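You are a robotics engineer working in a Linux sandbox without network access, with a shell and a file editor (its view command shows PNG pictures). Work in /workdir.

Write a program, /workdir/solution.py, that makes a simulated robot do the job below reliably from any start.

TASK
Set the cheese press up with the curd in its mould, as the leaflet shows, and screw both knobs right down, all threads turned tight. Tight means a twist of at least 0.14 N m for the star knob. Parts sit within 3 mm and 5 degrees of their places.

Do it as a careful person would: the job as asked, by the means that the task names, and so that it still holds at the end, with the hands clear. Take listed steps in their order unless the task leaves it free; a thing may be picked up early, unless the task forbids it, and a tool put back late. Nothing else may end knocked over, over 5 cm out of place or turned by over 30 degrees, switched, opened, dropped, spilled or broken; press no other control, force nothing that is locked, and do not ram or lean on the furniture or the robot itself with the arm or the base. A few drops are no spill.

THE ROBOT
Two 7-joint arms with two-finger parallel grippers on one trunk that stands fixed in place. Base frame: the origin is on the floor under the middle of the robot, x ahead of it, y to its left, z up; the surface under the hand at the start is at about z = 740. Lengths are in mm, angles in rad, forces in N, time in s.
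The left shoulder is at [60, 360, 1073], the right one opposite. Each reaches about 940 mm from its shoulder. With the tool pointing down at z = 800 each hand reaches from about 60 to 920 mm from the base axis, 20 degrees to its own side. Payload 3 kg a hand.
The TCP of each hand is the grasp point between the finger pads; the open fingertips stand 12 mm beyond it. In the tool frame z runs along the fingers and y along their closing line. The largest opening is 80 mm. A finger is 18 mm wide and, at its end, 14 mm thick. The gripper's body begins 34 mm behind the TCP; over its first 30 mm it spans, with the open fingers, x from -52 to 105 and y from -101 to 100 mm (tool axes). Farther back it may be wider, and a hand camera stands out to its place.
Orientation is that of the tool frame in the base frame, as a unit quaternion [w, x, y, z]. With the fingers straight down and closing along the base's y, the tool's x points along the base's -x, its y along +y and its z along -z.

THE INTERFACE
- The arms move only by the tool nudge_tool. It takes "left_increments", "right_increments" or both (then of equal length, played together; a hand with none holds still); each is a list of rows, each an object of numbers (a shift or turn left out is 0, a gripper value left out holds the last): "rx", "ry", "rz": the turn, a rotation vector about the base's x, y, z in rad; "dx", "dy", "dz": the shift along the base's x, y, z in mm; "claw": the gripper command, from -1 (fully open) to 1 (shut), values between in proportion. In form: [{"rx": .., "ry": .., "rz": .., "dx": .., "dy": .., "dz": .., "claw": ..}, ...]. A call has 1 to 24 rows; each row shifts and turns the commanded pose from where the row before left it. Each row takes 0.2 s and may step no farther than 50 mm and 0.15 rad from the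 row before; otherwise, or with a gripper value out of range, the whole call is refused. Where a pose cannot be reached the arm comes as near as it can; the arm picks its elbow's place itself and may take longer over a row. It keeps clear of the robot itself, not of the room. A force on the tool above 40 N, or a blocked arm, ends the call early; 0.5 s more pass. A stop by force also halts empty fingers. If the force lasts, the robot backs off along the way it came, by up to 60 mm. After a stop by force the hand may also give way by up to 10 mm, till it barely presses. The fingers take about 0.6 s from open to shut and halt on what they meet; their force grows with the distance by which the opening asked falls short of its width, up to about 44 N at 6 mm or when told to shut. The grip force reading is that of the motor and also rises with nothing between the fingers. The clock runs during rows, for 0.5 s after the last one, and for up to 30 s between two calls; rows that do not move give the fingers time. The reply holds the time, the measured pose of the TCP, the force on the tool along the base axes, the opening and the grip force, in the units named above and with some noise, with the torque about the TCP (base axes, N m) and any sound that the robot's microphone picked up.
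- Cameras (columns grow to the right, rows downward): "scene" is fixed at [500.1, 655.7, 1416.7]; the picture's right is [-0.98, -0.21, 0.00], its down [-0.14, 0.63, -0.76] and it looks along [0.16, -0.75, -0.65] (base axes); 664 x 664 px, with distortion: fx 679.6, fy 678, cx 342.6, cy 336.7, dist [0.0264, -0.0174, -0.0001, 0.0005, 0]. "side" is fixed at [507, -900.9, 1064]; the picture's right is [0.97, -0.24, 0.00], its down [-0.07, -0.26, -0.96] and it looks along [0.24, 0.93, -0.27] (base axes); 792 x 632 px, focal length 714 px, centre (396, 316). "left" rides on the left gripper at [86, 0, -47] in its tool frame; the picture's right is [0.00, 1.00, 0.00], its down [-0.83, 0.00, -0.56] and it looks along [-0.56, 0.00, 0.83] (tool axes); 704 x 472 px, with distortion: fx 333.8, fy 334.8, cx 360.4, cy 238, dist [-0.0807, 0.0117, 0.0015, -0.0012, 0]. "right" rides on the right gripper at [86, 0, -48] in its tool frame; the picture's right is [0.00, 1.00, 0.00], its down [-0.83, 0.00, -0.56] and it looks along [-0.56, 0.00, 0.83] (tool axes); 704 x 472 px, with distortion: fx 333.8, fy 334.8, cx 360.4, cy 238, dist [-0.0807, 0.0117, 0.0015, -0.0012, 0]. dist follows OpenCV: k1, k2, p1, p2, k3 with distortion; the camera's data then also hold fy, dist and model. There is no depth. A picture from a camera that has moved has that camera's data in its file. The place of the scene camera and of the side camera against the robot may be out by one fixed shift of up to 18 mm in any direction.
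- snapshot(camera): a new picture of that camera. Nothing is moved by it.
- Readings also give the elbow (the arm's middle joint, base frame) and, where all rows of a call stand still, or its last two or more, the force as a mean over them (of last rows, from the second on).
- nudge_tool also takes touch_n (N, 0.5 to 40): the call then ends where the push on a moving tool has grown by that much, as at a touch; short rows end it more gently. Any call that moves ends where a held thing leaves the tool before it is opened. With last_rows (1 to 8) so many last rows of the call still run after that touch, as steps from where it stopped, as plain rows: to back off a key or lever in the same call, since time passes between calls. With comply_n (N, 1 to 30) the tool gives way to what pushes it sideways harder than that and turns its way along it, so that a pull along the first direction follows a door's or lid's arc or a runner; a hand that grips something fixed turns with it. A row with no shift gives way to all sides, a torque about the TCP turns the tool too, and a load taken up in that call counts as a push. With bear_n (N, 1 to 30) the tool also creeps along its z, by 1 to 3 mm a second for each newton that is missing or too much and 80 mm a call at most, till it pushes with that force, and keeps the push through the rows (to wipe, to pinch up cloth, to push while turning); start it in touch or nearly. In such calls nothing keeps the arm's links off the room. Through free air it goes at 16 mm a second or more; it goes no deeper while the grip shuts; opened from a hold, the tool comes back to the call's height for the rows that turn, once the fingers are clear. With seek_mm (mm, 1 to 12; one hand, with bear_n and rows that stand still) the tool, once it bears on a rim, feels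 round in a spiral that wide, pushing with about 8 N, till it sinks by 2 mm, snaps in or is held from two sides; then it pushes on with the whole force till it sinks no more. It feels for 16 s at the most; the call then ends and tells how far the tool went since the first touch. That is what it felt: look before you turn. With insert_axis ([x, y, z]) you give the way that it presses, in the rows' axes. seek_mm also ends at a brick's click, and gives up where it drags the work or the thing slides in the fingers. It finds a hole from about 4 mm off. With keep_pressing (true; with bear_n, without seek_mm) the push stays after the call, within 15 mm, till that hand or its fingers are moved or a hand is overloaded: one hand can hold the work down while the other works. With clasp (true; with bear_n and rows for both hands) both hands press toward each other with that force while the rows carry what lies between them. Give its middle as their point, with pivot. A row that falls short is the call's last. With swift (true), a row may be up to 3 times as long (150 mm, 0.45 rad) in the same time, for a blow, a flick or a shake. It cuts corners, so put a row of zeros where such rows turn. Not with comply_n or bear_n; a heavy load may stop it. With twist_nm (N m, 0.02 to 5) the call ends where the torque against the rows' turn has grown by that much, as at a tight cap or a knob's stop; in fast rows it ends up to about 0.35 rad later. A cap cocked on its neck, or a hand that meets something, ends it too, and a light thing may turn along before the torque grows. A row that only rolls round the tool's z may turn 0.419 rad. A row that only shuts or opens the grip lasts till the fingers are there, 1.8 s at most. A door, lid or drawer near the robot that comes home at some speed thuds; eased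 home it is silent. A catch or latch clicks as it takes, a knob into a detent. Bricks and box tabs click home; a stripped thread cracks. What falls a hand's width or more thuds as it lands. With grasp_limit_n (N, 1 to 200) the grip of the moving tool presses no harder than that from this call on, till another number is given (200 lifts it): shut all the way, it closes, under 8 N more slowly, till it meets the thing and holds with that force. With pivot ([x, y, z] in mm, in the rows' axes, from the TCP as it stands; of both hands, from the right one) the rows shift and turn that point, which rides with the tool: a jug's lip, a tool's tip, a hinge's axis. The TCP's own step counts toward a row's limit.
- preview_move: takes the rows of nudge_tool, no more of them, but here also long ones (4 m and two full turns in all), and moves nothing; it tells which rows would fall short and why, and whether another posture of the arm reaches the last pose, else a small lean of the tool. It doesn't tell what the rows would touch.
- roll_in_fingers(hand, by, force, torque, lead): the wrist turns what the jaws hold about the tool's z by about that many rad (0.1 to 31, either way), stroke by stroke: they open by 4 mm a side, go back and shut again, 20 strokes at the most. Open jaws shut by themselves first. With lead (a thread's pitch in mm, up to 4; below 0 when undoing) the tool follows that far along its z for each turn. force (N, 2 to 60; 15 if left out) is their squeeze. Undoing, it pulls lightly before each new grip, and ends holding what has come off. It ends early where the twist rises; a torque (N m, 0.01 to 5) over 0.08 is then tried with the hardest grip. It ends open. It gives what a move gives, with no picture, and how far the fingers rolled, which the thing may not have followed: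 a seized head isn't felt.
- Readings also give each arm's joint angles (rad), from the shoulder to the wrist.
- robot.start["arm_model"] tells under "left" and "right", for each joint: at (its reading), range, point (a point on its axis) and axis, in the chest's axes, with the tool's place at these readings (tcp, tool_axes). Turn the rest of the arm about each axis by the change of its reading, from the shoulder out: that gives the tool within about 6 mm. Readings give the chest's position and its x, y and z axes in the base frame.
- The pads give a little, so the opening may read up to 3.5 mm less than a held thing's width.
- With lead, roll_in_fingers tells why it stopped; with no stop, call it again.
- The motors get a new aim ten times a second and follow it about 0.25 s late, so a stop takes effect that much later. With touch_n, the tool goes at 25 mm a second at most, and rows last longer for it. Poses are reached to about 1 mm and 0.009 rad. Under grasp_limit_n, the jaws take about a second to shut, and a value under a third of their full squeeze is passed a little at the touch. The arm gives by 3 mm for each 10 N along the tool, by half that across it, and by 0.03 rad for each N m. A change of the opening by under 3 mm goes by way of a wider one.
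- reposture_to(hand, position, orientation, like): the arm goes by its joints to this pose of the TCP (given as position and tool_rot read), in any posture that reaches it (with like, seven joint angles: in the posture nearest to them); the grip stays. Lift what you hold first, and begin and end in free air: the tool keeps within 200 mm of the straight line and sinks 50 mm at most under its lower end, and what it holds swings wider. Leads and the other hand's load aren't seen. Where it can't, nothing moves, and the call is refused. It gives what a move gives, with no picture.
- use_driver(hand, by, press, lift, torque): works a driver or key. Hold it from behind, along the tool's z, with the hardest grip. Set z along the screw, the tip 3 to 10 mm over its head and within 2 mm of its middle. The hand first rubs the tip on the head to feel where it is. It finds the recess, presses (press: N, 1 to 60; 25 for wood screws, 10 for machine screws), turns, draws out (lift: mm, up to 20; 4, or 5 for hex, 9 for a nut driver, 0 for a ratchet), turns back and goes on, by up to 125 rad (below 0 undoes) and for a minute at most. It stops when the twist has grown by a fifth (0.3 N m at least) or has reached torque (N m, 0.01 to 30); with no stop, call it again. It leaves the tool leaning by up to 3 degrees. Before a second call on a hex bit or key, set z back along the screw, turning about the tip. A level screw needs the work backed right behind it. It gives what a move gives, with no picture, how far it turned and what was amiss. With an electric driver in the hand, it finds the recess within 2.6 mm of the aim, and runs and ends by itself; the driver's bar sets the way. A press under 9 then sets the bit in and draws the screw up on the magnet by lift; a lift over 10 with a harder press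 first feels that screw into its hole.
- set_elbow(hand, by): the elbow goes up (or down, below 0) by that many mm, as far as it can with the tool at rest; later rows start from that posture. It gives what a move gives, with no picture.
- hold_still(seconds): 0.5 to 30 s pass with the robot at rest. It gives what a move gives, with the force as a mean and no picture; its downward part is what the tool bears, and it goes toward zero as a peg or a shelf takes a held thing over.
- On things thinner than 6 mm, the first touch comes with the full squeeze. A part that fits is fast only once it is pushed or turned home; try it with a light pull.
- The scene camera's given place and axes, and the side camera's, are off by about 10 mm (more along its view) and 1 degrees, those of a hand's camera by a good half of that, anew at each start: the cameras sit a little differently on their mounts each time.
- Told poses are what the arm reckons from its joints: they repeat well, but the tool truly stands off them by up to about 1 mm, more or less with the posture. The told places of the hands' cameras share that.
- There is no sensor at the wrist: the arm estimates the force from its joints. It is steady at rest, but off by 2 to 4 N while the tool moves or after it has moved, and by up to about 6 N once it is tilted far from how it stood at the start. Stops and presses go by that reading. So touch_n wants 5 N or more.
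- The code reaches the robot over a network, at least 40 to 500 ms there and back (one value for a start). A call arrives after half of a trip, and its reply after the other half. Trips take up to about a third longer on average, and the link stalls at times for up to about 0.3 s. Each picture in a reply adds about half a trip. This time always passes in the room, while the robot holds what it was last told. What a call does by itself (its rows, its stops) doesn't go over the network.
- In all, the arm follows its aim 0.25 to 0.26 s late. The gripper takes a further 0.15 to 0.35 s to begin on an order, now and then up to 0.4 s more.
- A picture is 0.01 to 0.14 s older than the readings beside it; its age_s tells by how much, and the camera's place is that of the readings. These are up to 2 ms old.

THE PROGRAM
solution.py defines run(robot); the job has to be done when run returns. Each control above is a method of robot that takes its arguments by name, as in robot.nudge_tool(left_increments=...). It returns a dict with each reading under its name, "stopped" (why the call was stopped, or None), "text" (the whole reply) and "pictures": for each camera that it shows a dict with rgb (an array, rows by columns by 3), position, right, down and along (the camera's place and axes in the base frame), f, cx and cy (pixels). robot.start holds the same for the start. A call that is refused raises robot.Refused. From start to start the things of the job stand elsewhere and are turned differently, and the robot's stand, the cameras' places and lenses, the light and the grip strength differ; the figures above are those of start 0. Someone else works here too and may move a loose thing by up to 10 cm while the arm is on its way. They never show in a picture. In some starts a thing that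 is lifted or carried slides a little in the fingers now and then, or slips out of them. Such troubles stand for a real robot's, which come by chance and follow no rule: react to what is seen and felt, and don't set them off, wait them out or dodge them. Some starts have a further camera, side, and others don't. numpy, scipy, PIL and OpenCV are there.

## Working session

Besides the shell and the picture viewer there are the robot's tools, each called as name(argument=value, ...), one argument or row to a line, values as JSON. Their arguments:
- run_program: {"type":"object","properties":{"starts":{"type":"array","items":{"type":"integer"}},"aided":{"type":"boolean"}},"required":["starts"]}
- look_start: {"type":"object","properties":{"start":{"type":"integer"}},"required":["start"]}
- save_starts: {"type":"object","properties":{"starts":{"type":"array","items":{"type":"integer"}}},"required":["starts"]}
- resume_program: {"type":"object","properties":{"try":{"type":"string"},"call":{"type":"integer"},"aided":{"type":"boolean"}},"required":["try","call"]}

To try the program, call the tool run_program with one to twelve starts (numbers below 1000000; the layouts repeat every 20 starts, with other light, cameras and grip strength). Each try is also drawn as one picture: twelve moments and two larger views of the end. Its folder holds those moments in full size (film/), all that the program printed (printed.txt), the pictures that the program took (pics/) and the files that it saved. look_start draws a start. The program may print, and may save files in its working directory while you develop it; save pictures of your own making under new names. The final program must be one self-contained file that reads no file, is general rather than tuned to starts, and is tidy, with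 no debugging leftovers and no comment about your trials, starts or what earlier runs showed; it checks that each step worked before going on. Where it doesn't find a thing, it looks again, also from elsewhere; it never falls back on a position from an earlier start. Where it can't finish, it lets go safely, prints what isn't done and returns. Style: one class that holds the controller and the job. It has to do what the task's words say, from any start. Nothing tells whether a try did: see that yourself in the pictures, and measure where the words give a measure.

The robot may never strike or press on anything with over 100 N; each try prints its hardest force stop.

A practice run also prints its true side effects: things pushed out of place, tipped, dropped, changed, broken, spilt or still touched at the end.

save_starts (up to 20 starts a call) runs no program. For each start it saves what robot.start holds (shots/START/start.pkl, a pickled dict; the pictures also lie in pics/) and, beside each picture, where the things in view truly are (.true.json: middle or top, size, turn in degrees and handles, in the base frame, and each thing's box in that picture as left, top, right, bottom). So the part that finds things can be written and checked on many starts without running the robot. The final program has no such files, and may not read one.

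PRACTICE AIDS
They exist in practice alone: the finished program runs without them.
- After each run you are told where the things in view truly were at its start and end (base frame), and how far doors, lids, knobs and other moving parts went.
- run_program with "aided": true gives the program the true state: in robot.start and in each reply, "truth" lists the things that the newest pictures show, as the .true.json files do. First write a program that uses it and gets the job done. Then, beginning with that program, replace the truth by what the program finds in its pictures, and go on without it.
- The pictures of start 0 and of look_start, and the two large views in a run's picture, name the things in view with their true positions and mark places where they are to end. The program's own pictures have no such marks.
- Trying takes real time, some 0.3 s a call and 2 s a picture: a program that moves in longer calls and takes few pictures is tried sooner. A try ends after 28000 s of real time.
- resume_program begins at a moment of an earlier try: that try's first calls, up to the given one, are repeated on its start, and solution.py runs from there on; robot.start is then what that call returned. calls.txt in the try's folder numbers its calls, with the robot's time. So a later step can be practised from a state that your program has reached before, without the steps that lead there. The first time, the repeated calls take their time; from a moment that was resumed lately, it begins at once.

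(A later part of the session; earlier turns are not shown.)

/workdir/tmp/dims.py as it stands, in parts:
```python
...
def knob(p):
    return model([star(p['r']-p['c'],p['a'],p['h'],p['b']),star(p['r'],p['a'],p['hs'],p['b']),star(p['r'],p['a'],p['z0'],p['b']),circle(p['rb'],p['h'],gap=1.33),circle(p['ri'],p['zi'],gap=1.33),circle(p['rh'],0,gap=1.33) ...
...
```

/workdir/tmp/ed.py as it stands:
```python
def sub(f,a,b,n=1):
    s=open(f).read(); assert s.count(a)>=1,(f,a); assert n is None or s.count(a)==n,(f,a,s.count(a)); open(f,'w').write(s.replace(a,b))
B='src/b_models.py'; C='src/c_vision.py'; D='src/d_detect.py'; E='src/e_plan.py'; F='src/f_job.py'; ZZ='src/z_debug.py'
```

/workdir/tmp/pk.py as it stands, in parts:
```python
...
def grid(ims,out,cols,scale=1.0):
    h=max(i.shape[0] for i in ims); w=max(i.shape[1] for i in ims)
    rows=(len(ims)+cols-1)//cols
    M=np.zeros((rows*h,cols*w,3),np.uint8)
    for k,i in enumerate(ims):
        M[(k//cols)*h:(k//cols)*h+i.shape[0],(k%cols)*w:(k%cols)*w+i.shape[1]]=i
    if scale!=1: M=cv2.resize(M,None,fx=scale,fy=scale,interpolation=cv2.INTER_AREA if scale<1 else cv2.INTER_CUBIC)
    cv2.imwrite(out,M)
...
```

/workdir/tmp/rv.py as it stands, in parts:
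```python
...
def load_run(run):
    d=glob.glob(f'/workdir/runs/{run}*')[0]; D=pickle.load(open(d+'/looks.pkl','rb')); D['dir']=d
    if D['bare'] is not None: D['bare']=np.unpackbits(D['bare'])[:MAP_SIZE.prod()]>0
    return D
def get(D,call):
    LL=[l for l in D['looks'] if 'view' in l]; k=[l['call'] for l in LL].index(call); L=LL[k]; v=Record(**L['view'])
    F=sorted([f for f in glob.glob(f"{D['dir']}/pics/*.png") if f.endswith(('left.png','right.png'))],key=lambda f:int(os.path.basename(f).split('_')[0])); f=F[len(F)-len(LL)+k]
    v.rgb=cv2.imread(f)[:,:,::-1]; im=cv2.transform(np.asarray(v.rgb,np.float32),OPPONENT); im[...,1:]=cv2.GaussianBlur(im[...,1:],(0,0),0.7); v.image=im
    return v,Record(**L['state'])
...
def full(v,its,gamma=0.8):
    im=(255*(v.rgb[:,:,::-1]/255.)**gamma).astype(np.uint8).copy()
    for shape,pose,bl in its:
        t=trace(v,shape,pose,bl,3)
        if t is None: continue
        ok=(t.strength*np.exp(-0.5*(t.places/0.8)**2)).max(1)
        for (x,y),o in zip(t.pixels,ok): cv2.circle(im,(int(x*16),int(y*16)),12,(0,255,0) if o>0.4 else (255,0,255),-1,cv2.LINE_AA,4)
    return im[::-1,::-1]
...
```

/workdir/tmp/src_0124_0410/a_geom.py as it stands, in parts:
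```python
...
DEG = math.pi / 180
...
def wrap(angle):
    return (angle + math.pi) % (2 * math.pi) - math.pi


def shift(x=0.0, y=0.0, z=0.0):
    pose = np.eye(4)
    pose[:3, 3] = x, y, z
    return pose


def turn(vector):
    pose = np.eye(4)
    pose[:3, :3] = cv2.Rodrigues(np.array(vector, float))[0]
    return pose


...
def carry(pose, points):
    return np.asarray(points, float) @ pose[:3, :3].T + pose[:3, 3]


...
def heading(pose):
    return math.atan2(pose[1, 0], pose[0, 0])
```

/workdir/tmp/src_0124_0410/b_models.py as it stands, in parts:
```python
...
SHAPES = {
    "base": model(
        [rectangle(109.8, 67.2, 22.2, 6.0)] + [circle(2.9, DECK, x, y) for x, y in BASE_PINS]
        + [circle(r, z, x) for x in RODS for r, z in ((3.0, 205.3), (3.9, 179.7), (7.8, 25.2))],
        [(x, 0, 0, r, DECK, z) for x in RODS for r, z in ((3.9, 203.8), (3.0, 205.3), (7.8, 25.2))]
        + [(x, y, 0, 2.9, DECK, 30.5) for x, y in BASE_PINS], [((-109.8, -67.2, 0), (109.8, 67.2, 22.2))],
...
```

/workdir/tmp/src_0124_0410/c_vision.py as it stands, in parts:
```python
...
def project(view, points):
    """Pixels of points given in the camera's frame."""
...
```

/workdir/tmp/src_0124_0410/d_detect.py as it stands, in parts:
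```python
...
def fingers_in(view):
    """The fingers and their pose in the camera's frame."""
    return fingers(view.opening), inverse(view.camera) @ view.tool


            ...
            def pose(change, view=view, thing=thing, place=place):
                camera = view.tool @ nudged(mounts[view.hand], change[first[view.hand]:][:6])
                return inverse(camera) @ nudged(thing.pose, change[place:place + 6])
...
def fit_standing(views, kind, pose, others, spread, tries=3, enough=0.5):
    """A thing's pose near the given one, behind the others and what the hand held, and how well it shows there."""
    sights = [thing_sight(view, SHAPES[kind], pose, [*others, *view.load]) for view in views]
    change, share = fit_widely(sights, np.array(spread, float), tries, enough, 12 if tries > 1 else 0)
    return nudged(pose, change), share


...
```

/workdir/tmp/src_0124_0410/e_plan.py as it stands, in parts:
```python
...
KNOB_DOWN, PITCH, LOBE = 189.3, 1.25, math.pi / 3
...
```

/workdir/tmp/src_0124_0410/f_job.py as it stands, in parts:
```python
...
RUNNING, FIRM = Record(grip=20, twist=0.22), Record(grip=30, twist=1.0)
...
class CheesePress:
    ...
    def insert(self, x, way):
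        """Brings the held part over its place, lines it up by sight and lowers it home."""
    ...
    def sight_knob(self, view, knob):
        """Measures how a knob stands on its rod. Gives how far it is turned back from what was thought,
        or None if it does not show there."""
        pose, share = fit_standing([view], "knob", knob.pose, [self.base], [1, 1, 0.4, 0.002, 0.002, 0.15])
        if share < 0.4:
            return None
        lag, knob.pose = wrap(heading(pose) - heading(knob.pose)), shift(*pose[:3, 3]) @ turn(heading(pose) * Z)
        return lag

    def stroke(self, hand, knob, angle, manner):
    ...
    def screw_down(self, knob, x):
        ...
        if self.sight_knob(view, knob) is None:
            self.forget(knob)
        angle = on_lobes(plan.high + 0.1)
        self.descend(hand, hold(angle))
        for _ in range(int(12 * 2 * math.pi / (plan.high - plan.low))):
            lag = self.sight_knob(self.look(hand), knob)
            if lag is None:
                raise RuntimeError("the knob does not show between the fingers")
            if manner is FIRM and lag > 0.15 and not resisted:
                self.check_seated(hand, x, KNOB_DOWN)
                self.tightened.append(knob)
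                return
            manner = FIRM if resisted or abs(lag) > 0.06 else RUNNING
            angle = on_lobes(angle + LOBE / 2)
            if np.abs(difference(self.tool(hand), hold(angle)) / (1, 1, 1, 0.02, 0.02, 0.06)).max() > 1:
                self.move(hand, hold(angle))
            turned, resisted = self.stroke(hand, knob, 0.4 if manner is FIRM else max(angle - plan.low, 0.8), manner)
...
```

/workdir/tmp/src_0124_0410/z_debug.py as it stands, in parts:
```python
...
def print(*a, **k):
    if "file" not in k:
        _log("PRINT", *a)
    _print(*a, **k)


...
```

```bash
cd /workdir && export OMP_NUM_THREADS=1 && cat > tmp/kn6.py <<'E'
from rv import *
D=load_run(sys.argv[1]); ims=[]
for c in map(int,sys.argv[2:]):
    v,S=get(D,c); knob=S.fitted[-1]
    p,s=max((fit_standing([v],"knob",knob.pose@turn(k*10*DEG*Z),[S.base],[1,1,0.4,0.002,0.002,0.1],1) for k in range(6)),key=lambda e:e[1])
    back=inverse(v.camera); px=project(v,carry(back@p,10*Z)); 
    for its in ([],[(SHAPES['knob'],back@p,[fingers_in(v)])]):
        im=full(v,its,0.6)[::-1,::-1]; x,y=px.astype(int); im=im[max(0,y-80):y+80,x-110:x+110]; ims.append(cv2.resize(im[::-1,::-1],(440,320),interpolation=cv2.INTER_CUBIC))
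grid(ims,'tmp/m1.png',4,1.0)
E
python3 tmp/kn6.py 022_start107 894 901 907 913 920 927
```

```text
(no output)
```

View /workdir/tmp/m1.png

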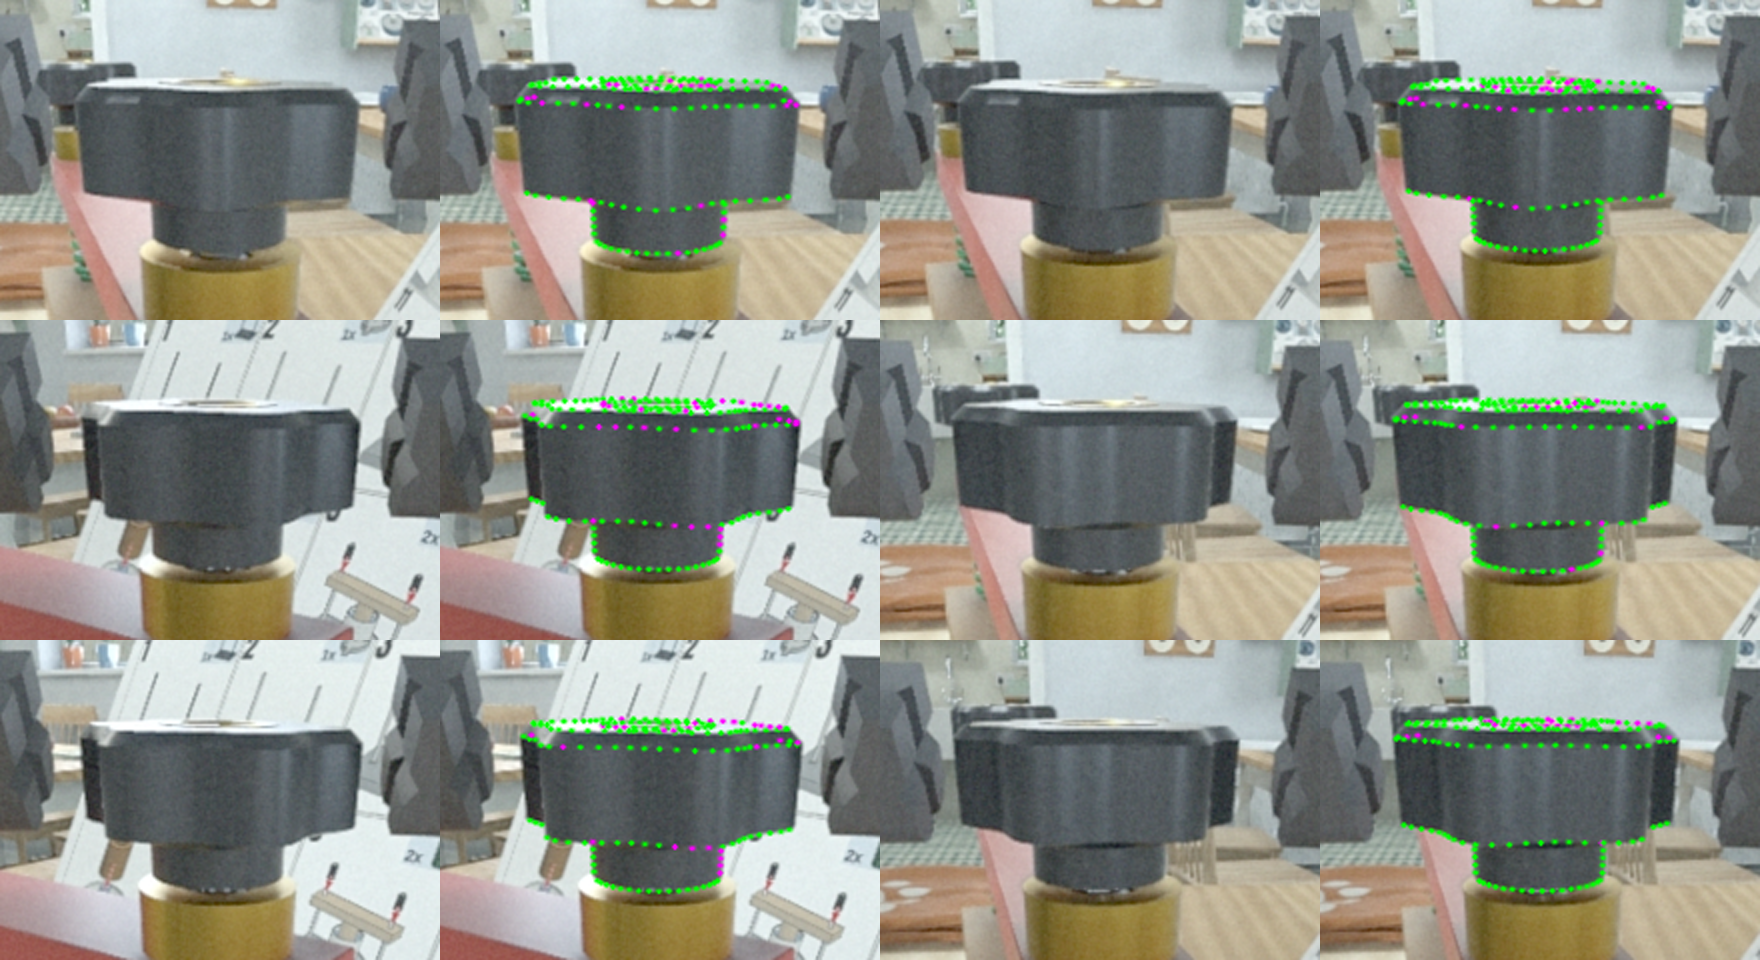

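```bash
cd /workdir && export OMP_NUM_THREADS=1 && cat > tmp/p1.py <<'E'
exec(open('tmp/ed.py').read())
sub(F,'''        pose, share = fit_standing([view], "knob", knob.pose, [self.base], [1, 1, 0.4, 0.002, 0.002, 0.15])
        if share < 0.4:
            return None
        lag, knob.pose = wrap(heading(pose) - heading(knob.pose)), shift(*pose[:3, 3]) @ turn(heading(pose) * Z)
        return lag
''','''        pose, share = max((fit_standing([view], "knob", knob.pose @ turn(k * LOBE / 4 * Z), [self.base],
                                        [1, 1, 0.4, 0.002, 0.002, 0.1], 2) for k in range(4)), key=lambda entry: entry[1])
        if share < 0.4:
            return None
        lag = (heading(pose) - heading(knob.pose) + LOBE / 4) % LOBE - LOBE / 4
        knob.pose = shift(*pose[:3, 3]) @ turn((heading(knob.pose) + lag) * Z)
        return lag
''')
sub(F,"if manner is FIRM and lag > 0.15 and not resisted:","if manner is FIRM and lag > 0.25 and not resisted:")
E
python3 tmp/p1.py; grep -n "wrap(" src/*.py | head; python3 - <<'E'
import pickle
exec(open('tmp/dev.py').read()) if False else None
E
python3 -c "
import sys; sys.path.insert(0,'tmp')
from rv import *
D=load_run('022_start104'); print([l['call'] for l in D['looks'] if 'view' in l][:60])"
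```

```text
src/a_geom.py:29:def wrap(angle):
src/e_plan.py:551:        twist = roll + wrap(heading(inverse(lean) @ local @ DOWN) - roll)
[6, 10, 14, 18, 25, 29, 33, 37, 46, 49, 54, 66, 70, 74, 78, 82, 86, 92, 95, 100, 110, 114, 118, 122, 129, 133, 137, 141, 148, 152, 157, 160, 164, 168, 172, 176, 183, 187, 191, 195, 201, 206, 211, 214, 218, 222, 226, 230, 236, 240, 244, 248, 256, 259, 263, 267, 271, 275, 282, 286]
```

```bash
cd /workdir && export OMP_NUM_THREADS=1 && python3 tmp/rv.py 022_start104 148r 152r 114r 118r
```

```text
(no output)
```

View /workdir/tmp/m1.png

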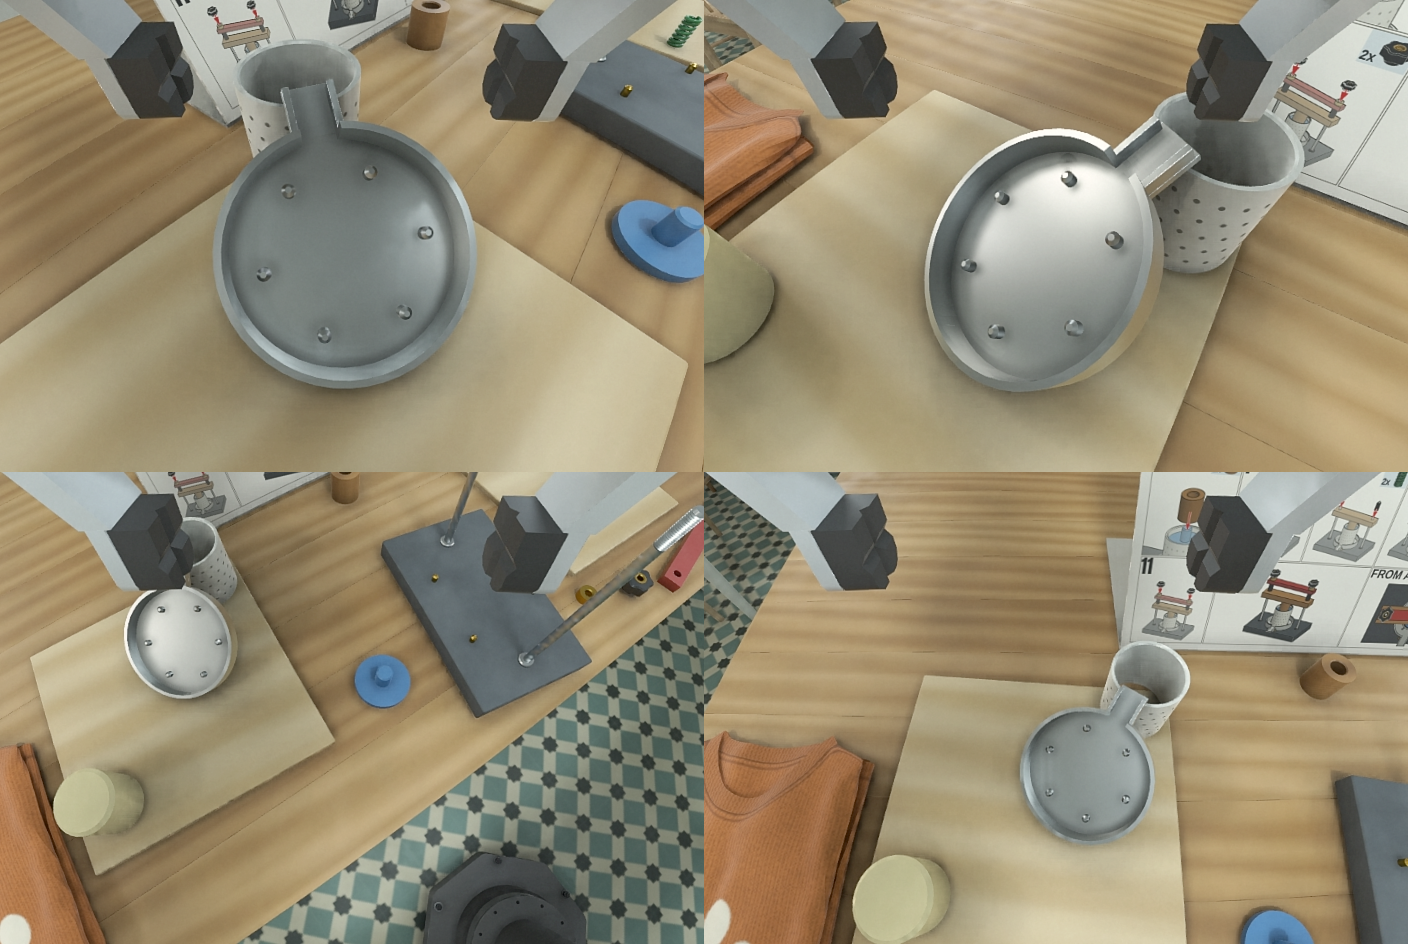

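```bash
cd /workdir && sed -n 1,330p src/e_plan.py
```

```text
# ---------------------------------------------------------------- reach, clearance, grips and paths

SHOULDERS = {"left": np.array([60.0, 360.0, 1073.0]), "right": np.array([60.0, -360.0, 1073.0])}
SIDES = {"left": 1, "right": -1}
DOWN = turn(math.pi * Y)
UPPER_ARM, LOWER_ARM, LONGEST_STRETCH = 326.6, 392.8, 716.5
ROLL_RANGE = (-3.648, 2.077)
MAP_CORNER, MAP_SIZE = np.array([380, -800]), np.array([820, 1600])
MARGINS = (2, 4, 7, 11, 17, 26, 40)


def lattice(xs, ys, zs):
    return np.array(list(itertools.product(xs, ys, zs)), float)


# Points on the hand's body in the tool's frame: palm, flanks, the box, the camera, its stalk and the last link.
HAND = np.vstack([
    lattice(steps(-32, 32, 11), steps(-101, 101, 11), [-34]), lattice([-32, 32], steps(-101, 101, 11), [-56, -80, -102]),
    lattice(steps(-32, 32, 11), [-101, 101], [-100]), lattice([-25, 25], steps(-97, 75, 12), [-124, -147]),
    lattice([-52, -42], steps(-20, 20, 11), [-39, -60, -82]), lattice(steps(73, 106, 11), steps(-17, 17, 12), [-36, -75]),
    lattice(steps(40, 68, 10), [-8, 8], [-52, -85]), *[circle(49, -z, gap=13)[:, :3] for z in (100, 130, 160, 190)]])
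# Points on the wrist, from its middle: toward the hand, along the tool, and toward the arm's inner side.
WRIST = np.vstack([*[circle(52, z, gap=14)[:, :3] for z in steps(-56, 114, 15)], circle(40, 130, gap=14)[:, :3],
                   lattice([20, 35, 50], [52], steps(-48, 48, 16))])
WRIST = WRIST[WRIST[:, 1] > -36]
# Points on the forearm: toward the inner side, across, and back from the wrist.
FOREARM = np.vstack([circle(54, back, inner, gap=17)[:, :3] for back in steps(35, 300, 22)
                     for inner in {max(0, 76 - 0.29 * back), 0}])


def finger_points(opening):
    """Points on the ends of the fingers and of their shoulders, in the tool's frame."""
    return np.vstack([lattice(steps(low[0], high[0], 4.5), steps(low[1], high[1], 4.7), [high[2]])
                      for low, high in fingers(opening).boxes])


def corner(a, b, opposite):
    """The angle between two sides of a triangle."""
    return np.arccos(np.clip((a ** 2 + b ** 2 - opposite ** 2) / (2 * a * b), -1, 1))


def posture(hand, tools):
    """How an arm stands, elbow up, for each of these tool poses."""
    axis = tools[:, :3, 2]
    hub = tools[:, :3, 3] - 207 * axis - SHOULDERS[hand]
    forearm = unit(unit(hub) - 0.5 * Z)
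    for _ in range(4):
        ahead = unit(forearm - (forearm * axis).sum(1, keepdims=True) * axis)
        wrist = hub - 88 * ahead
        stretch = np.linalg.norm(wrist, axis=1, keepdims=True)
        slope = np.arcsin(wrist[:, 2:] / stretch) - corner(stretch, LOWER_ARM, UPPER_ARM) - 0.212
        forearm = np.cos(slope) * unit(wrist * (1, 1, 0)) + np.sin(slope) * Z
    roll = SIDES[hand] * np.arctan2(-(ahead * tools[:, :3, 1]).sum(1), -(ahead * tools[:, :3, 0]).sum(1))
    roll = np.where(roll > sum(ROLL_RANGE) / 2 + math.pi, roll - 2 * math.pi, roll)
    elbow_hinge, wrist_hinge = unit(np.cross(Z, wrist)), np.cross(ahead, axis)
    twist = np.arctan2((np.cross(wrist_hinge, elbow_hinge) * forearm).sum(1), (wrist_hinge * elbow_hinge).sum(1))
    return Record(wrist=wrist + SHOULDERS[hand], stretch=stretch[:, 0], ahead=ahead, forearm=forearm, roll=roll,
                  inner=-SIDES[hand] * wrist_hinge, twist=SIDES[hand] * twist,
                  flex=np.arccos(np.clip((forearm * axis).sum(1), -1, 1)))


def joint_angles(hand, tool):
    """The angles of that posture for one tool pose."""
    arm, side = posture(hand, tool[None]), SIDES[hand]
    wrist, stretch = arm.wrist[0] - SHOULDERS[hand], arm.stretch[0]
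    angles = (-side * math.atan2(wrist[1], wrist[0]), angle_between(Z, wrist) - corner(stretch, UPPER_ARM, LOWER_ARM) - 0.255,
              0, math.pi + 0.467 - corner(UPPER_ARM, LOWER_ARM, stretch), arm.twist[0], arm.flex[0], arm.roll[0])
    return [float(angle) for angle in angles]


def strain(hand, tools, slack=0.0):
    """A cost for each tool pose: low well within reach, endless beyond it or over at the other arm's side."""
    arm = posture(hand, tools)
    spare = np.minimum(arm.roll - ROLL_RANGE[0], ROLL_RANGE[1] - arm.roll)
    lean = np.arccos(np.clip(-tools[:, 2, 2], -1, 1))
    cost = (np.maximum(arm.stretch - 675, 0) / 20) ** 2 + 4 * np.maximum(0.5 - spare, 0) + 0.6 * (lean / 0.35) ** 2
    fine = ((arm.stretch < LONGEST_STRETCH + slack) & (np.minimum(spare, arm.flex - 0.1) > 0.2 - 0.03 * slack)
            & (np.abs(arm.twist) < 1.3 + 0.06 * slack) & (lean < 1.0 + 0.03 * slack) & (tools[:, 1, 3] * SIDES[hand] > -260 - 3 * slack))
    return np.where(fine, cost + 0.05 * np.abs(arm.roll) + 4 * np.maximum(np.abs(arm.twist) - 0.8, 0), math.inf)


def map_cells(points):
    cells = np.clip((points[..., :2] - MAP_CORNER + 0.5).astype(np.int32), 0, MAP_SIZE - 1)
    return cells[..., 0] * MAP_SIZE[1] + cells[..., 1]


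def relief(things, snags=(), slack=0.0):
    """The scene to plan in: a height map of the things for each margin by which they are widened, the frame that
    leads into the maps, the tool poses that went wrong before, and the slack by which limits may be passed."""
    heights = np.full(MAP_SIZE.prod(), TABLE, np.float32)
    for thing in things:
        points = carry(thing.pose, SHAPES[thing.kind].skin)
        np.maximum.at(heights, map_cells(points), points[:, 2].astype(np.float32))
    maps = [heights.reshape(MAP_SIZE)]
    for growth in np.diff(MARGINS, prepend=0):
        maps.append(cv2.dilate(maps[-1], cv2.getStructuringElement(cv2.MORPH_ELLIPSE, (2 * growth + 1,) * 2)))
    return Record(maps=[heights.ravel() for heights in maps[1:]], frame=shift(), snags=snags, slack=slack)


def spread_out(tools, points):
    return points.astype(np.float32) @ tools[:, :3, :3].transpose(0, 2, 1).astype(np.float32) + tools[:, None, :3, 3]


def rises(scene, hand, tools, opening, load=None):
    """How far each tool pose would have to rise for the arm to clear everything, by ever wider margins."""
    arm = posture(hand, tools)
    wrists, forearms = tools.copy(), tools.copy()
    wrists[:, :3] = np.stack([arm.ahead, tools[:, :3, 2], arm.inner, arm.wrist], 2)
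    forearms[:, :3] = np.stack([arm.inner, np.cross(arm.forearm, arm.inner), -arm.forearm, arm.wrist], 2)
    tools, wrists, forearms = scene.frame @ tools, scene.frame @ wrists, scene.frame @ forearms
    groups = [(spread_out(tools, finger_points(opening)), 1.0, (0, 1, 2, 4)), (spread_out(tools, HAND), 4.0, (2, 3, 4, 5)),
              (spread_out(wrists, WRIST), 6.0, (3, 4, 5, 6)), (spread_out(forearms, FOREARM), 6.0, (3, 4, 5, 6))]
    if load is not None:
        groups.append((spread_out(tools, load), 1.0, (0, 1, 2, 4)))
    needs = []
    for points, gap, levels in groups:
        cells = map_cells(points)
        needs.append([(scene.maps[level][cells] - points[..., 2]).max(1) + gap for level in levels])
    return np.max(needs, 0)


def raised(tools, heights):
    tools = np.array(tools)
    tools[..., 2, 3] += heights
    return tools


def judge(scene, hand, tools, opening, give, per_mm, headroom):
    """The cost of each tool pose and the rise that it needs, of which give is allowed.
    The arm must also reach the pose raised by the headroom."""
    cost = np.maximum(strain(hand, tools, scene.slack), strain(hand, raised(tools, headroom), scene.slack))
    rise, fine = np.zeros(len(tools)), np.flatnonzero(np.isfinite(cost))
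    for some in np.array_split(fine, len(fine) // 400 + 1) if len(fine) else ():
        needs = np.maximum(rises(scene, hand, tools[some], opening)[:3], 0)
        options = per_mm * needs + 1.5 * (needs[:, None] < needs - 0.5).sum(1) + np.maximum(needs - give, 0)
        options[needs > give + scene.slack] = math.inf
        rise[some] = np.take_along_axis(needs, options.argmin(0)[None], 0)[0]
        cost[some] += options.min(0)
    for snag in scene.snags:
        near = np.linalg.norm((tools - snag)[:, :2, 3], axis=1) < 25
        cost += 6 * (near & (np.linalg.norm((tools - snag)[:, :3, :3], axis=(1, 2)) < 0.6))
    return cost, rise


def handling(width, tips, give, seat, entry, drop=1.0, force=200.0, support="base"):
    """width: between the pads. tips: how far the fingertips stay over the part's underside; give: how much more they may.
    seat, entry: that underside's height over the base's, when home and when it first meets the press.
    drop: how far it may slide home after it is let go. support: what it is centred on."""
    return Record(width=width, tips=tips, give=give, seat=seat, entry=entry, drop=drop, force=force, support=support)


HANDLING = {
    "tray": handling(3, 4.5, 1, 23.8, 31),
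    "mould": handling(64, 36, 7, 27.2, 33.5, support="tray"),
    "curd": handling(54, 24, 3, 27.2, 91.2, 52, 5.0, support="mould"),
    "follower": handling(16, 12, 7, 75.7, 91.2, 8, support="mould"),
    "pusher": handling(35.6, 17, 7, 83.1, 103.3, 8, support="follower"),
    "oak bar": handling(40, 3, 7, 118.4, ROD_TOP, 52),
    "spring": handling(15.6, 14, 7, 136.3, ROD_TOP, 22),
    "red bar": handling(24, 1.5, 5, 166.4, ROD_TOP, 14),
    "collar": handling(22, 1.5, 3, 178.1, ROD_TOP, 6),
    "knob": handling(34, 4.5, 7, 196.7, ROD_TOP),
}
KNOB_DOWN, PITCH, LOBE = 189.3, 1.25, math.pi / 3
FULL_CIRCLE = np.array([turn(angle * DEG * Z) for angle in range(0, 360, 10)])


def grip_pose(tips, lean):
    """The tool leaning about its closing line, its fingers' lowest point at height tips, its pads on the z axis."""
    pose = turn(lean * Y) @ DOWN
    lowest = carry(pose, finger_points(0))[:, 2].min()
    pads = carry(pose, (float(np.clip(-9 * lean, -4, 4)), 0, 7))
    return shift(-pads[0], 0, tips - lowest) @ pose


def grips_for(kind):
    """The ways to hold a part, as tool poses in its frame; their costs; whether each is central enough to fit it;
    and the turns about its axis that leave the part the same."""
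    tips, found = HANDLING[kind].tips, []
    if kind == "tray":
        for angle, side, lean, shallow in itertools.product(range(-60, 241, 10), (-1, 1), range(-30, 31, 10), (0, 3, 6)):
            site = turn(angle * DEG * Z) @ shift(50.5) @ turn(side * math.pi / 2 * Z)
            found.append((site @ grip_pose(tips + shallow, lean * DEG), 0.3 * shallow + abs(lean) / 30, True))
        turns = FULL_CIRCLE[:1]
    elif kind.endswith("bar"):
        for along, lean in itertools.product(range(-72, 73, 6), range(-36, 37, 6)):
            found.append((shift(along) @ grip_pose(tips, lean * DEG), (along / 35) ** 2, abs(along) < 50))
        turns = FULL_CIRCLE[::18]
    else:
        found = [(grip_pose(tips, lean * DEG), 0.0, True) for lean in range(-42, 43, 6)]
        turns = FULL_CIRCLE
    poses, costs, central = (np.array(column) for column in zip(*found))
    camera_low = np.maximum(-poses[:, 2, 0], 0)
    alone = Record(kind=kind, pose=shift(780, 360, TABLE))
    opening = min(80, HANDLING[kind].width + (14 if kind == "tray" else 30))
    free = rises(relief([alone]), "left", alone.pose @ poses, opening)[0] < 0.5
    return Record(poses=poses[free], costs=(costs + (10 if kind == "spring" else 2) * camera_low)[free],
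                  central=central[free], turns=turns)


GRIPS = {kind: grips_for(kind) for kind in PARTS}


def judge_turns(scene, hand, poses, grips, *limits):
    """The tool poses that hold a part at each of these poses with each grip, and their costs and rises."""
    tools = poses[:, None] @ grips[None]
    costs, needs = (values.reshape(tools.shape[:2]) for values in judge(scene, hand, tools.reshape(-1, 4, 4), *limits))
    return Record(tools=tools, costs=costs, rises=needs)


def best_turns(*choices):
    """For each grip, the cheapest of those."""
    found = judge_turns(*choices)
    best = found.costs.argmin(0), np.arange(found.costs.shape[1])
    return Record(tools=found.tools[best], costs=found.costs[best], rises=found.rises[best])


def picks(scene, hand, kind, pose):
    """For each grip, the best way to take a part at this pose, with the fingers wide open or else less so."""
    how, best = HANDLING[kind], None
    poses = pose @ GRIPS[kind].turns[::6 if kind == "knob" else 1]
    for gap, extra in ((14 if kind == "tray" else 30 if kind.endswith("bar") else 20, 0.0), (9, 1.0)):
        opening = min(80, how.width + gap)
        found = best_turns(scene, hand, poses, GRIPS[kind].poses, opening, how.give, 0.5, 60)
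        found.costs, found.openings = found.costs + extra + GRIPS[kind].costs, np.full(len(found.costs), opening)
        best = best or found
        better = found.costs < best.costs
        for key, values in vars(found).items():
            getattr(best, key)[better] = values[better]
    return best


def seatings(scene, hand, kind, seat, grips=None):
    """For each of these grips, or else of all, the best way to let a part go at its seat in the press."""
    how = HANDLING[kind]
    found = best_turns(scene, hand, seat @ GRIPS[kind].turns, GRIPS[kind].poses if grips is None else grips,
                       how.width + 7, how.drop, 0.06, how.entry - how.seat + 14)
    if grips is None:
        found.costs[~GRIPS[kind].central] = math.inf
    return found


def set_downs(scene, hand, kind, spot, grips, width=None):
    """For each grip, the best way to set a part down on a free spot."""
    opening = min(80, (width or HANDLING[kind].width) + 12)
    return best_turns(scene, hand, spot @ GRIPS[kind].turns, grips, opening, 2.5, 0.5, 60)


def plan_strokes(scene, pose):
    """The hand and the grip that turn a knob at this pose best, and the headings between which its strokes run."""
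    best, grips = Record(cost=math.inf), GRIPS["knob"].poses
    for hand in SIDES:
        costs = judge_turns(scene, hand, shift(*pose[:3, 3]) @ FULL_CIRCLE, grips, 48, 0.5, 0, 45).costs + GRIPS["knob"].costs
        for lobes in (1, 2):
            worst = np.max([np.roll(costs, -k, 0) for k in range(6 * lobes + 1)], 0) + 6 / lobes
            low, grip = np.unravel_index(worst.argmin(), worst.shape)
            if worst[low, grip] < best.cost:
                best = Record(cost=worst[low, grip], hand=hand, grip=grips[grip], low=low * 10 * DEG,
                              high=low * 10 * DEG + lobes * LOBE)
    return best


def bare_ground(views, things):
    """A map of where the views show the bare table, or a board or a part lies."""
    seen = 0
    for view in views:
        image, weight = from_above(view, TABLE)
        seen = np.maximum(seen, likeness(log_colour(image) - view.table, "table") * (weight > 0.05))
    to_map = np.float32([[0, CELL, AREA[2] - MAP_CORNER[1]], [CELL, 0, AREA[0] - MAP_CORNER[0]]])
    bare = cv2.warpAffine(np.uint8(cv2.blur(seen, (5, 5)) > 0.25), to_map, tuple(int(n) for n in MAP_SIZE[::-1]))
    bare.ravel()[relief(things).maps[0] > TABLE + 1] = 1
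    return cv2.morphologyEx(bare, cv2.MORPH_CLOSE, np.ones((15, 15), np.uint8)).ravel() > 0


def footprint(kind):
    skin = SHAPES[kind].skin
    return skin[::len(skin) // 300] * (1, 1, 0)


def free_spots(scene, kind, things, bare):
    """Poses at which a part would stand level on bare ground, with room round it."""
    outline, spots = footprint(kind), []
    angles = range(0, 360, 30) if kind == "tray" else range(0, 180, 15) if kind.endswith("bar") else [0]
    for x, y in itertools.product(range(570, 800, 20), range(-560, 561, 20)):
        ground = ground_under(np.array([[x, y, TABLE]]), things)[0]
        if ground > TABLE + 10 or scene.maps[5][map_cells(np.array([x, y]))] > ground + 1.5:
            continue
        for angle in angles:
            pose = shift(x, y, ground) @ turn(angle * DEG * Z)
            cells = map_cells(carry(pose, outline))
            if (scene.maps[4][cells].max() < ground + 1.5 and bare[cells].mean() > 0.97
                    and ground_under(carry(pose, 1.1 * outline), things).min() == ground):
                spots.append(pose)
    return spots


def cheapest(taking, leaving):
    """The cheapest hand and grip, given each hand's ways to take a part and to leave it."""
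    hand = min(taking, key=lambda hand: (taking[hand].costs + leaving[hand].costs).min())
    costs, take = taking[hand].costs + leaving[hand].costs, taking[hand]
    k = costs.argmin()
    return Record(cost=costs[k], hand=hand, tool=raised(take.tools[k], take.rises[k]), opening=take.openings[k],
                  grip=k, spot=None, stance=shift(), width=None)


def plan_move(part, seat, others, bare, snags):
    """How to take a part: straight to its seat or, where that is much easier, first to a free spot."""
    kind, grips = part.kind, GRIPS[part.kind]
    scene, without = relief([part, *others], snags), relief(others, snags)
    taking = {hand: picks(scene, hand, kind, part.pose) for hand in SIDES}
    seating = {hand: seatings(without, hand, kind, seat) for hand in SIDES}
    best = cheapest(taking, seating)
    first = min(taking, key=lambda hand: taking[hand].costs.min())
    least = taking[first].costs.min() + min((ways.costs + grips.costs).min() for ways in seating.values())
    if best.cost < 7 or best.cost <= least + 6:
        return best

    def rough_cost(spot):
        def reach(hand, ways):
            some = np.argsort(ways.costs)[:3]
            tools = spot @ grips.turns[::len(grips.turns) // 6 + 1, None] @ grips.poses[some]
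            return min(50, (strain(hand, tools.reshape(-1, 4, 4)).reshape(-1, 3) + ways.costs[some]).min())
        return (np.linalg.norm((spot - part.pose)[:2, 3]) / 300 + reach(first, taking[first])
                + min(reach(hand, seating[hand]) for hand in SIDES))

    for tried, spot in enumerate(sorted(free_spots(without, kind, others, bare), key=rough_cost)[:180:3]):
        if tried >= 12 and np.isfinite(best.cost):
            break
```

```bash
cd /workdir && sed -n 330,595p src/e_plan.py; sed -n 283,312p src/f_job.py
```

```text
            break
        leg = cheapest({first: taking[first]}, {first: set_downs(without, first, kind, spot, grips.poses)})
        if leg.cost + 4 < best.cost:
            leg.cost += 4 + cheapest({hand: picks(without, hand, kind, spot) for hand in SIDES}, seating).cost
            if leg.cost < best.cost:
                best, leg.spot = leg, spot
    return best


def plan_clearing(parts, centres, things, bare, snags):
    """How to take one of these parts that lies close to the centres to a free spot well away; None if none does."""
    def distance(pose):
        return min(np.linalg.norm((pose - centre)[:2, 3]) for centre in centres)

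    for part in sorted((part for part in parts if distance(part.pose) < 210), key=lambda part: distance(part.pose)):
        kind, others = part.kind, [thing for thing in things if thing is not part]
        scene, without = relief(things, snags), relief(others, snags)
        taking = {hand: picks(scene, hand, kind, part.pose) for hand in SIDES}
        spots = [spot for spot in free_spots(without, kind, others, bare) if distance(spot) > 270 and spot[0, 3] < 740]
        for spot in sorted(spots, key=lambda spot: np.linalg.norm((spot - part.pose)[:2, 3]))[:60:3]:
            plan = cheapest(taking, {hand: set_downs(without, hand, kind, spot, GRIPS[kind].poses) for hand in SIDES})
            if plan.cost < 16:
                plan.part, plan.spot = part, spot
                return plan
    return None


def rim_grips(part):
    """Tool poses that hold a fallen part across its widest rim, with the closing line level."""
    shape, found = SHAPES[part.kind], []
    rim = shape.skin[np.linalg.norm(shape.skin[:, :2], axis=1) > 0.95 * shape.radius, 2]
    lowest, inset = carry(part.pose, shape.skin)[:, 2].min(), min(6, np.ptp(rim) / 2)
    sides = part.pose @ FULL_CIRCLE[::3]
    for side in sides[np.abs(sides[:, 2, 1]) < 0.3]:
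        for along, lean in itertools.product(np.unique(steps(rim.min() + inset, rim.max() - inset, 12)), range(-48, 49, 8)):
            x, y, z = carry(part.pose, along * Z)
            facing = turn(math.atan2(-side[0, 1], side[1, 1]) * Z)
            found.append(shift(x, y, lowest) @ facing @ grip_pose(max(1.5, z - lowest - 8), lean * DEG))
    return np.array(found)


def plan_righting(part, others, bare, snags):
    """How to take a fallen part and tip it, so that it comes to stand, or to lie more nearly so, or at least handier."""
    kind, width, tools = part.kind, 2 * SHAPES[part.kind].radius, rim_grips(part)
    scene, without, now = relief([part, *others], snags), relief(others, snags), way_of(kind, part.pose)
    aims = [(way.tip + share * way.basin, 6 * share ** 2 + 10 * math.sqrt(way.tip))
            for way in RESTS[kind] if way.tip < now.tip for share in (0, 0.35, 0.7, 1)]
    aims += [(math.pi - tip, cost) for tip, cost in aims if kind in EITHER_WAY_UP] + [(now.tip, 45)]
    options = []
    for tool, (tip, cost), sign in itertools.product(tools, aims, (-1, 1)):
        angle = sign * tip - math.atan2(part.pose[:3, 2] @ np.cross(tool[:3, 1], Z), part.pose[2, 2])
        if (turn(angle * tool[:3, 1]) @ tool)[2, 2] < -0.55:
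            options.append((tool, stance(kind, turn(angle * tool[:3, 1]) @ part.pose), cost))
    tools, stances, extra = (np.array(column) for column in zip(*options))
    opening, taking, best = min(80, width + 14), {}, Record(cost=math.inf)
    for hand in SIDES:
        costs, needs = judge(scene, hand, tools, opening, 2, 1.0, 60)
        taking[hand] = Record(tools=tools, costs=costs + extra, rises=needs, openings=np.full(len(tools), opening))
    spots = [spot for spot in free_spots(without, "mould" if width > 30 else "pusher", others, bare) if spot[0, 3] > 600]
    spots, grips = sorted(spots, key=lambda spot: np.linalg.norm((spot - part.pose)[:2, 3])), stances @ inverse(part.pose) @ tools
    for spot in spots[::len(spots) // 24 + 1]:
        plan = cheapest(taking, {hand: set_downs(without, hand, kind, spot, grips, width) for hand in SIDES})
        if plan.cost < best.cost - 1.5:
            best, plan.spot, plan.stance, plan.width = plan, spot, stances[plan.grip], width
    return best


def moved(things, change):
    return [Record(kind=thing.kind, pose=change @ thing.pose) for thing in things]


def pick_cost(part, others, snags):
    scene = relief([part, *others], snags)
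    if way_of(part.kind, part.pose).tip:
        steep = [tool for tool in rim_grips(part) if tool[2, 2] > -0.93]
        return min(judge(scene, hand, np.array(steep), 2 * SHAPES[part.kind].radius + 14, 2, 1.0, 60)[0].min() for hand in SIDES)
    return min(picks(scene, hand, part.kind, part.pose).costs.min() for hand in SIDES)


def best_hold(scene, path, tools, opening):
    """The cost, the hand and the one of these tool poses that go along with a path of changes best."""
    best = Record(cost=math.inf)
    for hand in SIDES:
        some = tools[np.isfinite(strain(hand, tools) + strain(hand, path[-1] @ tools))]
        if len(some):
            costs = judge_turns(scene, hand, np.array(path[:0:-3] + path[:1]), some, opening, 0, 0, 45).costs.max(0)
            if costs.min() < best.cost:
                best = Record(cost=costs.min(), hand=hand, tool=some[costs.argmin()], opening=opening, path=path)
    return best


def slides(part, others, bare):
    """The paths, in small steps, along which a part can slide without meeting anything."""
    scene, outline = relief(others), carry(part.pose, footprint(part.kind))
    paths, seen = [[shift()]], {(0, 0)}
    for path in paths:
        ground = ground_under(carry(path[-1], outline), others).max()
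        for step in ((-1, 0), (0, -1), (0, 1), (-1, -1), (-1, 1)) if len(path) < 32 else ():
            place = tuple(np.rint(path[-1][:2, 3] / 10) + step)
            change = shift(*np.multiply(place, 10))
            cells = map_cells(carry(change, outline))
            if (place not in seen and bare[cells].mean() > 0.75
                    and scene.maps[min(len(path) - 1, 1)][cells].max() < ground + 1.5):
                seen.add(place)
                paths.append([*path, change])
    return paths[1:]


# Where the fingertips press on the flat parts to draw them along.
PRESS_POINTS = {"tray": circle(43, 13, gap=22)[:, :3], "oak bar": lattice(steps(-84, 84, 28), [0], [17.7]),
                "red bar": lattice(steps(-84, 84, 28), [0], [11.7])}


def plan_drag(part, others, bare, snags):
    """How to draw a flat part along the ground, by pressing on it, toward a place where it is easier to take;
    None if there is no way."""
    kind, scene, grips = part.kind, relief(others, snags), GRIPS[part.kind]
    leans = (FULL_CIRCLE[::2, None] @ np.array([grip_pose(0, lean * DEG) for lean in range(0, 55, 6)])).reshape(-1, 4, 4)
    presses = np.vstack([shift(*point) @ leans for point in carry(part.pose, PRESS_POINTS[kind])])
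    level = shift(*part.pose[:3, 3]) @ turn(heading(part.pose) * Z) @ grips.turns[:, None] @ grips.poses[::2]

    def rough_cost(path):
        costs = np.minimum(*(strain(hand, path[-1] @ level.reshape(-1, 4, 4)) for hand in SIDES))
        return (costs.reshape(level.shape[:2]) + grips.costs[::2]).min() + len(path) / 6

    def cost(path):
        there = Record(kind=kind, pose=resting(kind, RESTS[kind][0], path[-1] @ part.pose, others, (0, 0)))
        return pick_cost(there, others, snags) + len(path) / 6

    limit = min(pick_cost(part, others, snags), 30) - 10
    paths = sorted(slides(part, others, bare), key=rough_cost)[:40:2] if limit > 0 else []
    for path in itertools.takewhile(lambda path: cost(path) < limit, sorted(paths, key=cost)):
        for end in range(len(path), min(len(path) - 1, 4), -3):
            hold = best_hold(scene, path[:end], presses, 4)
            if hold.cost < 16:
                return hold
    return None


def trailing(base, x, bearing):
    """How the base moves, step by step, while its rod at x is drawn at this bearing and its other end trails."""
    rod, outward = carry(base, (x, 0, 0)), np.sign(x) * base[:3, 0]
    pull, tail = carry(turn(bearing * Z), outward), rod - 210 * outward
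    for distance in range(0, 181, 10):
        hitch = rod + distance * pull
        way = unit(hitch - tail)
        tail = hitch - 210 * way
        yield shift(*hitch) @ turn((math.atan2(way[1], way[0]) - math.atan2(outward[1], outward[0])) * Z) @ shift(*-rod)


def tows(base, rods, scene, bare):
    """Where the base gets to by one tow at these rods, then by two and by three: a list of journeys for each."""
    outline = carry(base, rectangle(109.8, 67.2, 0, 4.0)[:, :3])

    def crowding(change):
        cells = map_cells(carry(change, outline))
        return ((scene.maps[2][cells] > TABLE + 2).sum() + 5 * (scene.maps[0][cells] > TABLE + 2).sum()
                + (~bare[cells]).sum() / 20)

    journeys, seen, allowed = [Record(change=shift(), length=0, first=None)], set(), crowding(shift()) + 1.5
    for _ in range(3):
        starts, journeys = journeys[::len(journeys) // 100 + 1], []
        for start, x, bearing in itertools.product(starts, rods, range(-120, 121, 20)):
            changes = (change @ start.change for change in trailing(start.change @ base, x, bearing * DEG))
            path = list(itertools.takewhile(lambda change: crowding(change) < allowed, changes))
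            for end in range(len(path) - 1, 1, -2):
                place = tuple(np.rint(carry(path[end] @ base, lattice(RODS, [0], [0]))[:, :2].ravel() / 16))
                if place not in seen:
                    seen.add(place)
                    journeys.append(Record(change=path[end], length=start.length + 100 + 10 * end,
                                           first=start.first or Record(x=x, path=path[:end + 1])))
        yield journeys


def plan_tow(press, rods, part, seat, others, bare, snags):
    """How to begin drawing the press by these rods to where the part is easier to take and to fit
    and the knobs are easier to turn; None if there is no such place."""
    base, scene, alone, kind = press[0].pose, relief([part, *others], snags), relief(press), part.kind
    opening, takes = min(80, HANDLING[kind].width + 9), {}
    tools = (part.pose @ GRIPS[kind].turns[:, None] @ GRIPS[kind].poses).reshape(-1, 4, 4)
    tools = rim_grips(part) if way_of(kind, part.pose).tip else tools
    for hand in SIDES:
        costs = judge(scene, hand, tools, opening, 4, 0.5, 60)[0]
        takes[hand] = tools[np.argsort(costs)[:min(24, np.isfinite(costs).sum())]]

    def rough_cost(journey):
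        alone.frame = inverse(journey.change)
        taking = [judge(alone, hand, tools, opening, 4, 0.5, 0)[0].min() for hand, tools in takes.items() if len(tools)]
        far = [min(np.linalg.norm(carry(journey.change @ base, (x, 0, 0))[:2] - shoulder[:2])
                   for shoulder in SHOULDERS.values()) for x in RODS]
        return min([30, *taking]) + np.maximum(np.subtract(far, 760), 0).sum() / 15 + journey.length / 100

    def hardship(change):
        things = [*moved(press, change), *others]
        around = relief(things, snags)
        costs = [pick_cost(part, things, snags),
                 min(seatings(around, hand, kind, change @ seat).costs.min() for hand in SIDES)]
        costs += [plan_strokes(around, change @ base @ shift(x, 0, KNOB_DOWN)).cost for x in rods]
        return np.minimum(costs, 40) @ (1, 1, 0.5, 0.5)[:len(costs)]

    leans = np.array([grip_pose(ROD_TOP - 16, lean * DEG) for lean in range(-12, 25, 6)])
    grips, best, limit = (FULL_CIRCLE[::3, None] @ leans).reshape(-1, 4, 4), None, hardship(shift()) - 5
    for journeys in tows(base, rods, scene, bare):
        for journey in sorted(journeys, key=rough_cost)[:30:2]:
            cost = hardship(journey.change) + journey.length / 100
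            hold = best_hold(scene, journey.first.path, base @ shift(journey.first.x) @ grips, 30) if cost < limit else None
            if hold and cost + hold.cost / 4 < limit:
                best, limit, hold.x = hold, cost + hold.cost / 4, journey.first.x
        if best and limit < 22:
            break
    return best


def sweep(hand, start, goal, count):
    """Tool poses from start to goal: round the shoulder, and with a roll that the wrist's range allows."""
    ends = []
    for tool, roll in zip((start, goal), SIDES[hand] * posture(hand, np.array([start, goal])).roll):
        x, y, z = tool[:3, 3] - SHOULDERS[hand]
        bearing = math.atan2(y, x)
        local = turn(-bearing * Z) @ tool
        lean = turn_between(-Z, local[:3, 2])
        twist = roll + wrap(heading(inverse(lean) @ local @ DOWN) - roll)
        ends.append(np.r_[bearing, math.hypot(x, y), z, twist, turn_vector(lean)])
    return np.array([shift(*SHOULDERS[hand]) @ turn(e[0] * Z) @ shift(e[1], 0, e[2]) @ turn(e[4:]) @ turn(e[3] * Z) @ DOWN
                     for e in np.linspace(*ends, count)])


def arch(heights):
    """The lowest line without a hollow that lies over these heights."""
    line_, places = np.array(heights, float), np.arange(len(heights))
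    for a, b in itertools.combinations(places, 2):
        line_[a:b + 1] = np.maximum(line_[a:b + 1], np.interp(places[a:b + 1], (a, b), (heights[a], heights[b])))
    return line_


def within_reach(hand, tools, stretch=LONGEST_STRETCH):
    """The tool poses, drawn toward the shoulder where the arm would have to stretch farther than that."""
    tools = np.array(tools)
    for _ in range(3):
        excess = np.maximum(posture(hand, tools).stretch - stretch, 0)
        tools[:, :3, 3] -= excess[:, None] * unit((tools[:, :3, 3] - SHOULDERS[hand]) * (1, 1, 0))
    return tools


def straight_up(hand, tool, height):
    """Poses from the tool's up by that height, as straight as the arm's reach allows."""
    heights = steps(0, height, 30)
    return within_reach(hand, raised([tool] * len(heights), heights), max(LONGEST_STRETCH, *posture(hand, tool[None]).stretch))


def route(scene, hand, start, goal, opening, load, floor):
    """Tool poses from over the start to over the goal, clear of everything, with nothing under the floor."""
    turning = np.ptp(posture(hand, np.array([start, goal])).roll) + angle_between(start[:3, 2], goal[:3, 2])
    tools = sweep(hand, start, goal, int(max(np.linalg.norm((goal - start)[:2, 3]) / 14, turning / 0.1)) + 2)
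    lowest = finger_points(opening) if load is None else np.vstack([finger_points(opening), load])
    heights = np.full(len(tools), -math.inf)
    heights[[0, -1]] = start[2, 3], goal[2, 3]
    for _ in range(5):
        need = np.maximum(rises(scene, hand, tools, opening, load)[3] + 12, floor - spread_out(tools, lowest)[..., 2].min(1))
        need = np.pad(tools[:, 2, 3] + need, 1, "edge")
        heights = arch(np.max([heights, need[:-2], need[1:-1], need[2:]], 0))
        tools[:, 2, 3] = heights
        if posture(hand, tools).stretch.max() < LONGEST_STRETCH + 0.5:
            break
        tools = within_reach(hand, tools)
    return tools
            if np.abs(difference(planned, part.pose) / (5, 5, 4, 0.1, 0.1, 0.3)).max() > 1:
                return None
        return part.pose @ inverse(planned) @ plan.tool

    def take(self, part, plan):
        hand, tool = plan.hand, self.approach(part, plan)
        if tool is None:
            return
        self.creep(hand, raised(tool, 38), tool)
        frame, local = clasped(part.kind, inverse(self.tool(hand)) @ part.pose)
        self.shut(hand, HANDLING[part.kind].force)
        self.held = Record(hand=hand, part=part, grip=frame @ local, width=plan.width or HANDLING[part.kind].width,
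                           taken=tool, spot=plan.spot, stance=plan.stance, tries=0)
        if not self.holding():
            self.held = None
            self.open_to(hand, plan.opening)
            self.snags.append(tool)
            raise RuntimeError(f"the fingers missed the {part.kind}")
        self.rise(hand, 25)
        self.look(hand)

    def drag(self, part, plan):
        """Presses on a part with the fingertips and draws it along."""
        hand, tool = plan.hand, self.approach(part, plan)
        if tool is None:
            return
        self.creep(hand, raised(tool, 10))
        self.feel(hand, raised(tool, -6), step=2.0, force=6.0)
        self.play(hand, rows_through([change @ tool for change in plan.path], 4.5), bear_n=8, insert_axis=[0, 0, -1])
        there = shift(*(self.tool(hand) - tool)[:2, 3]) @ part.pose
```

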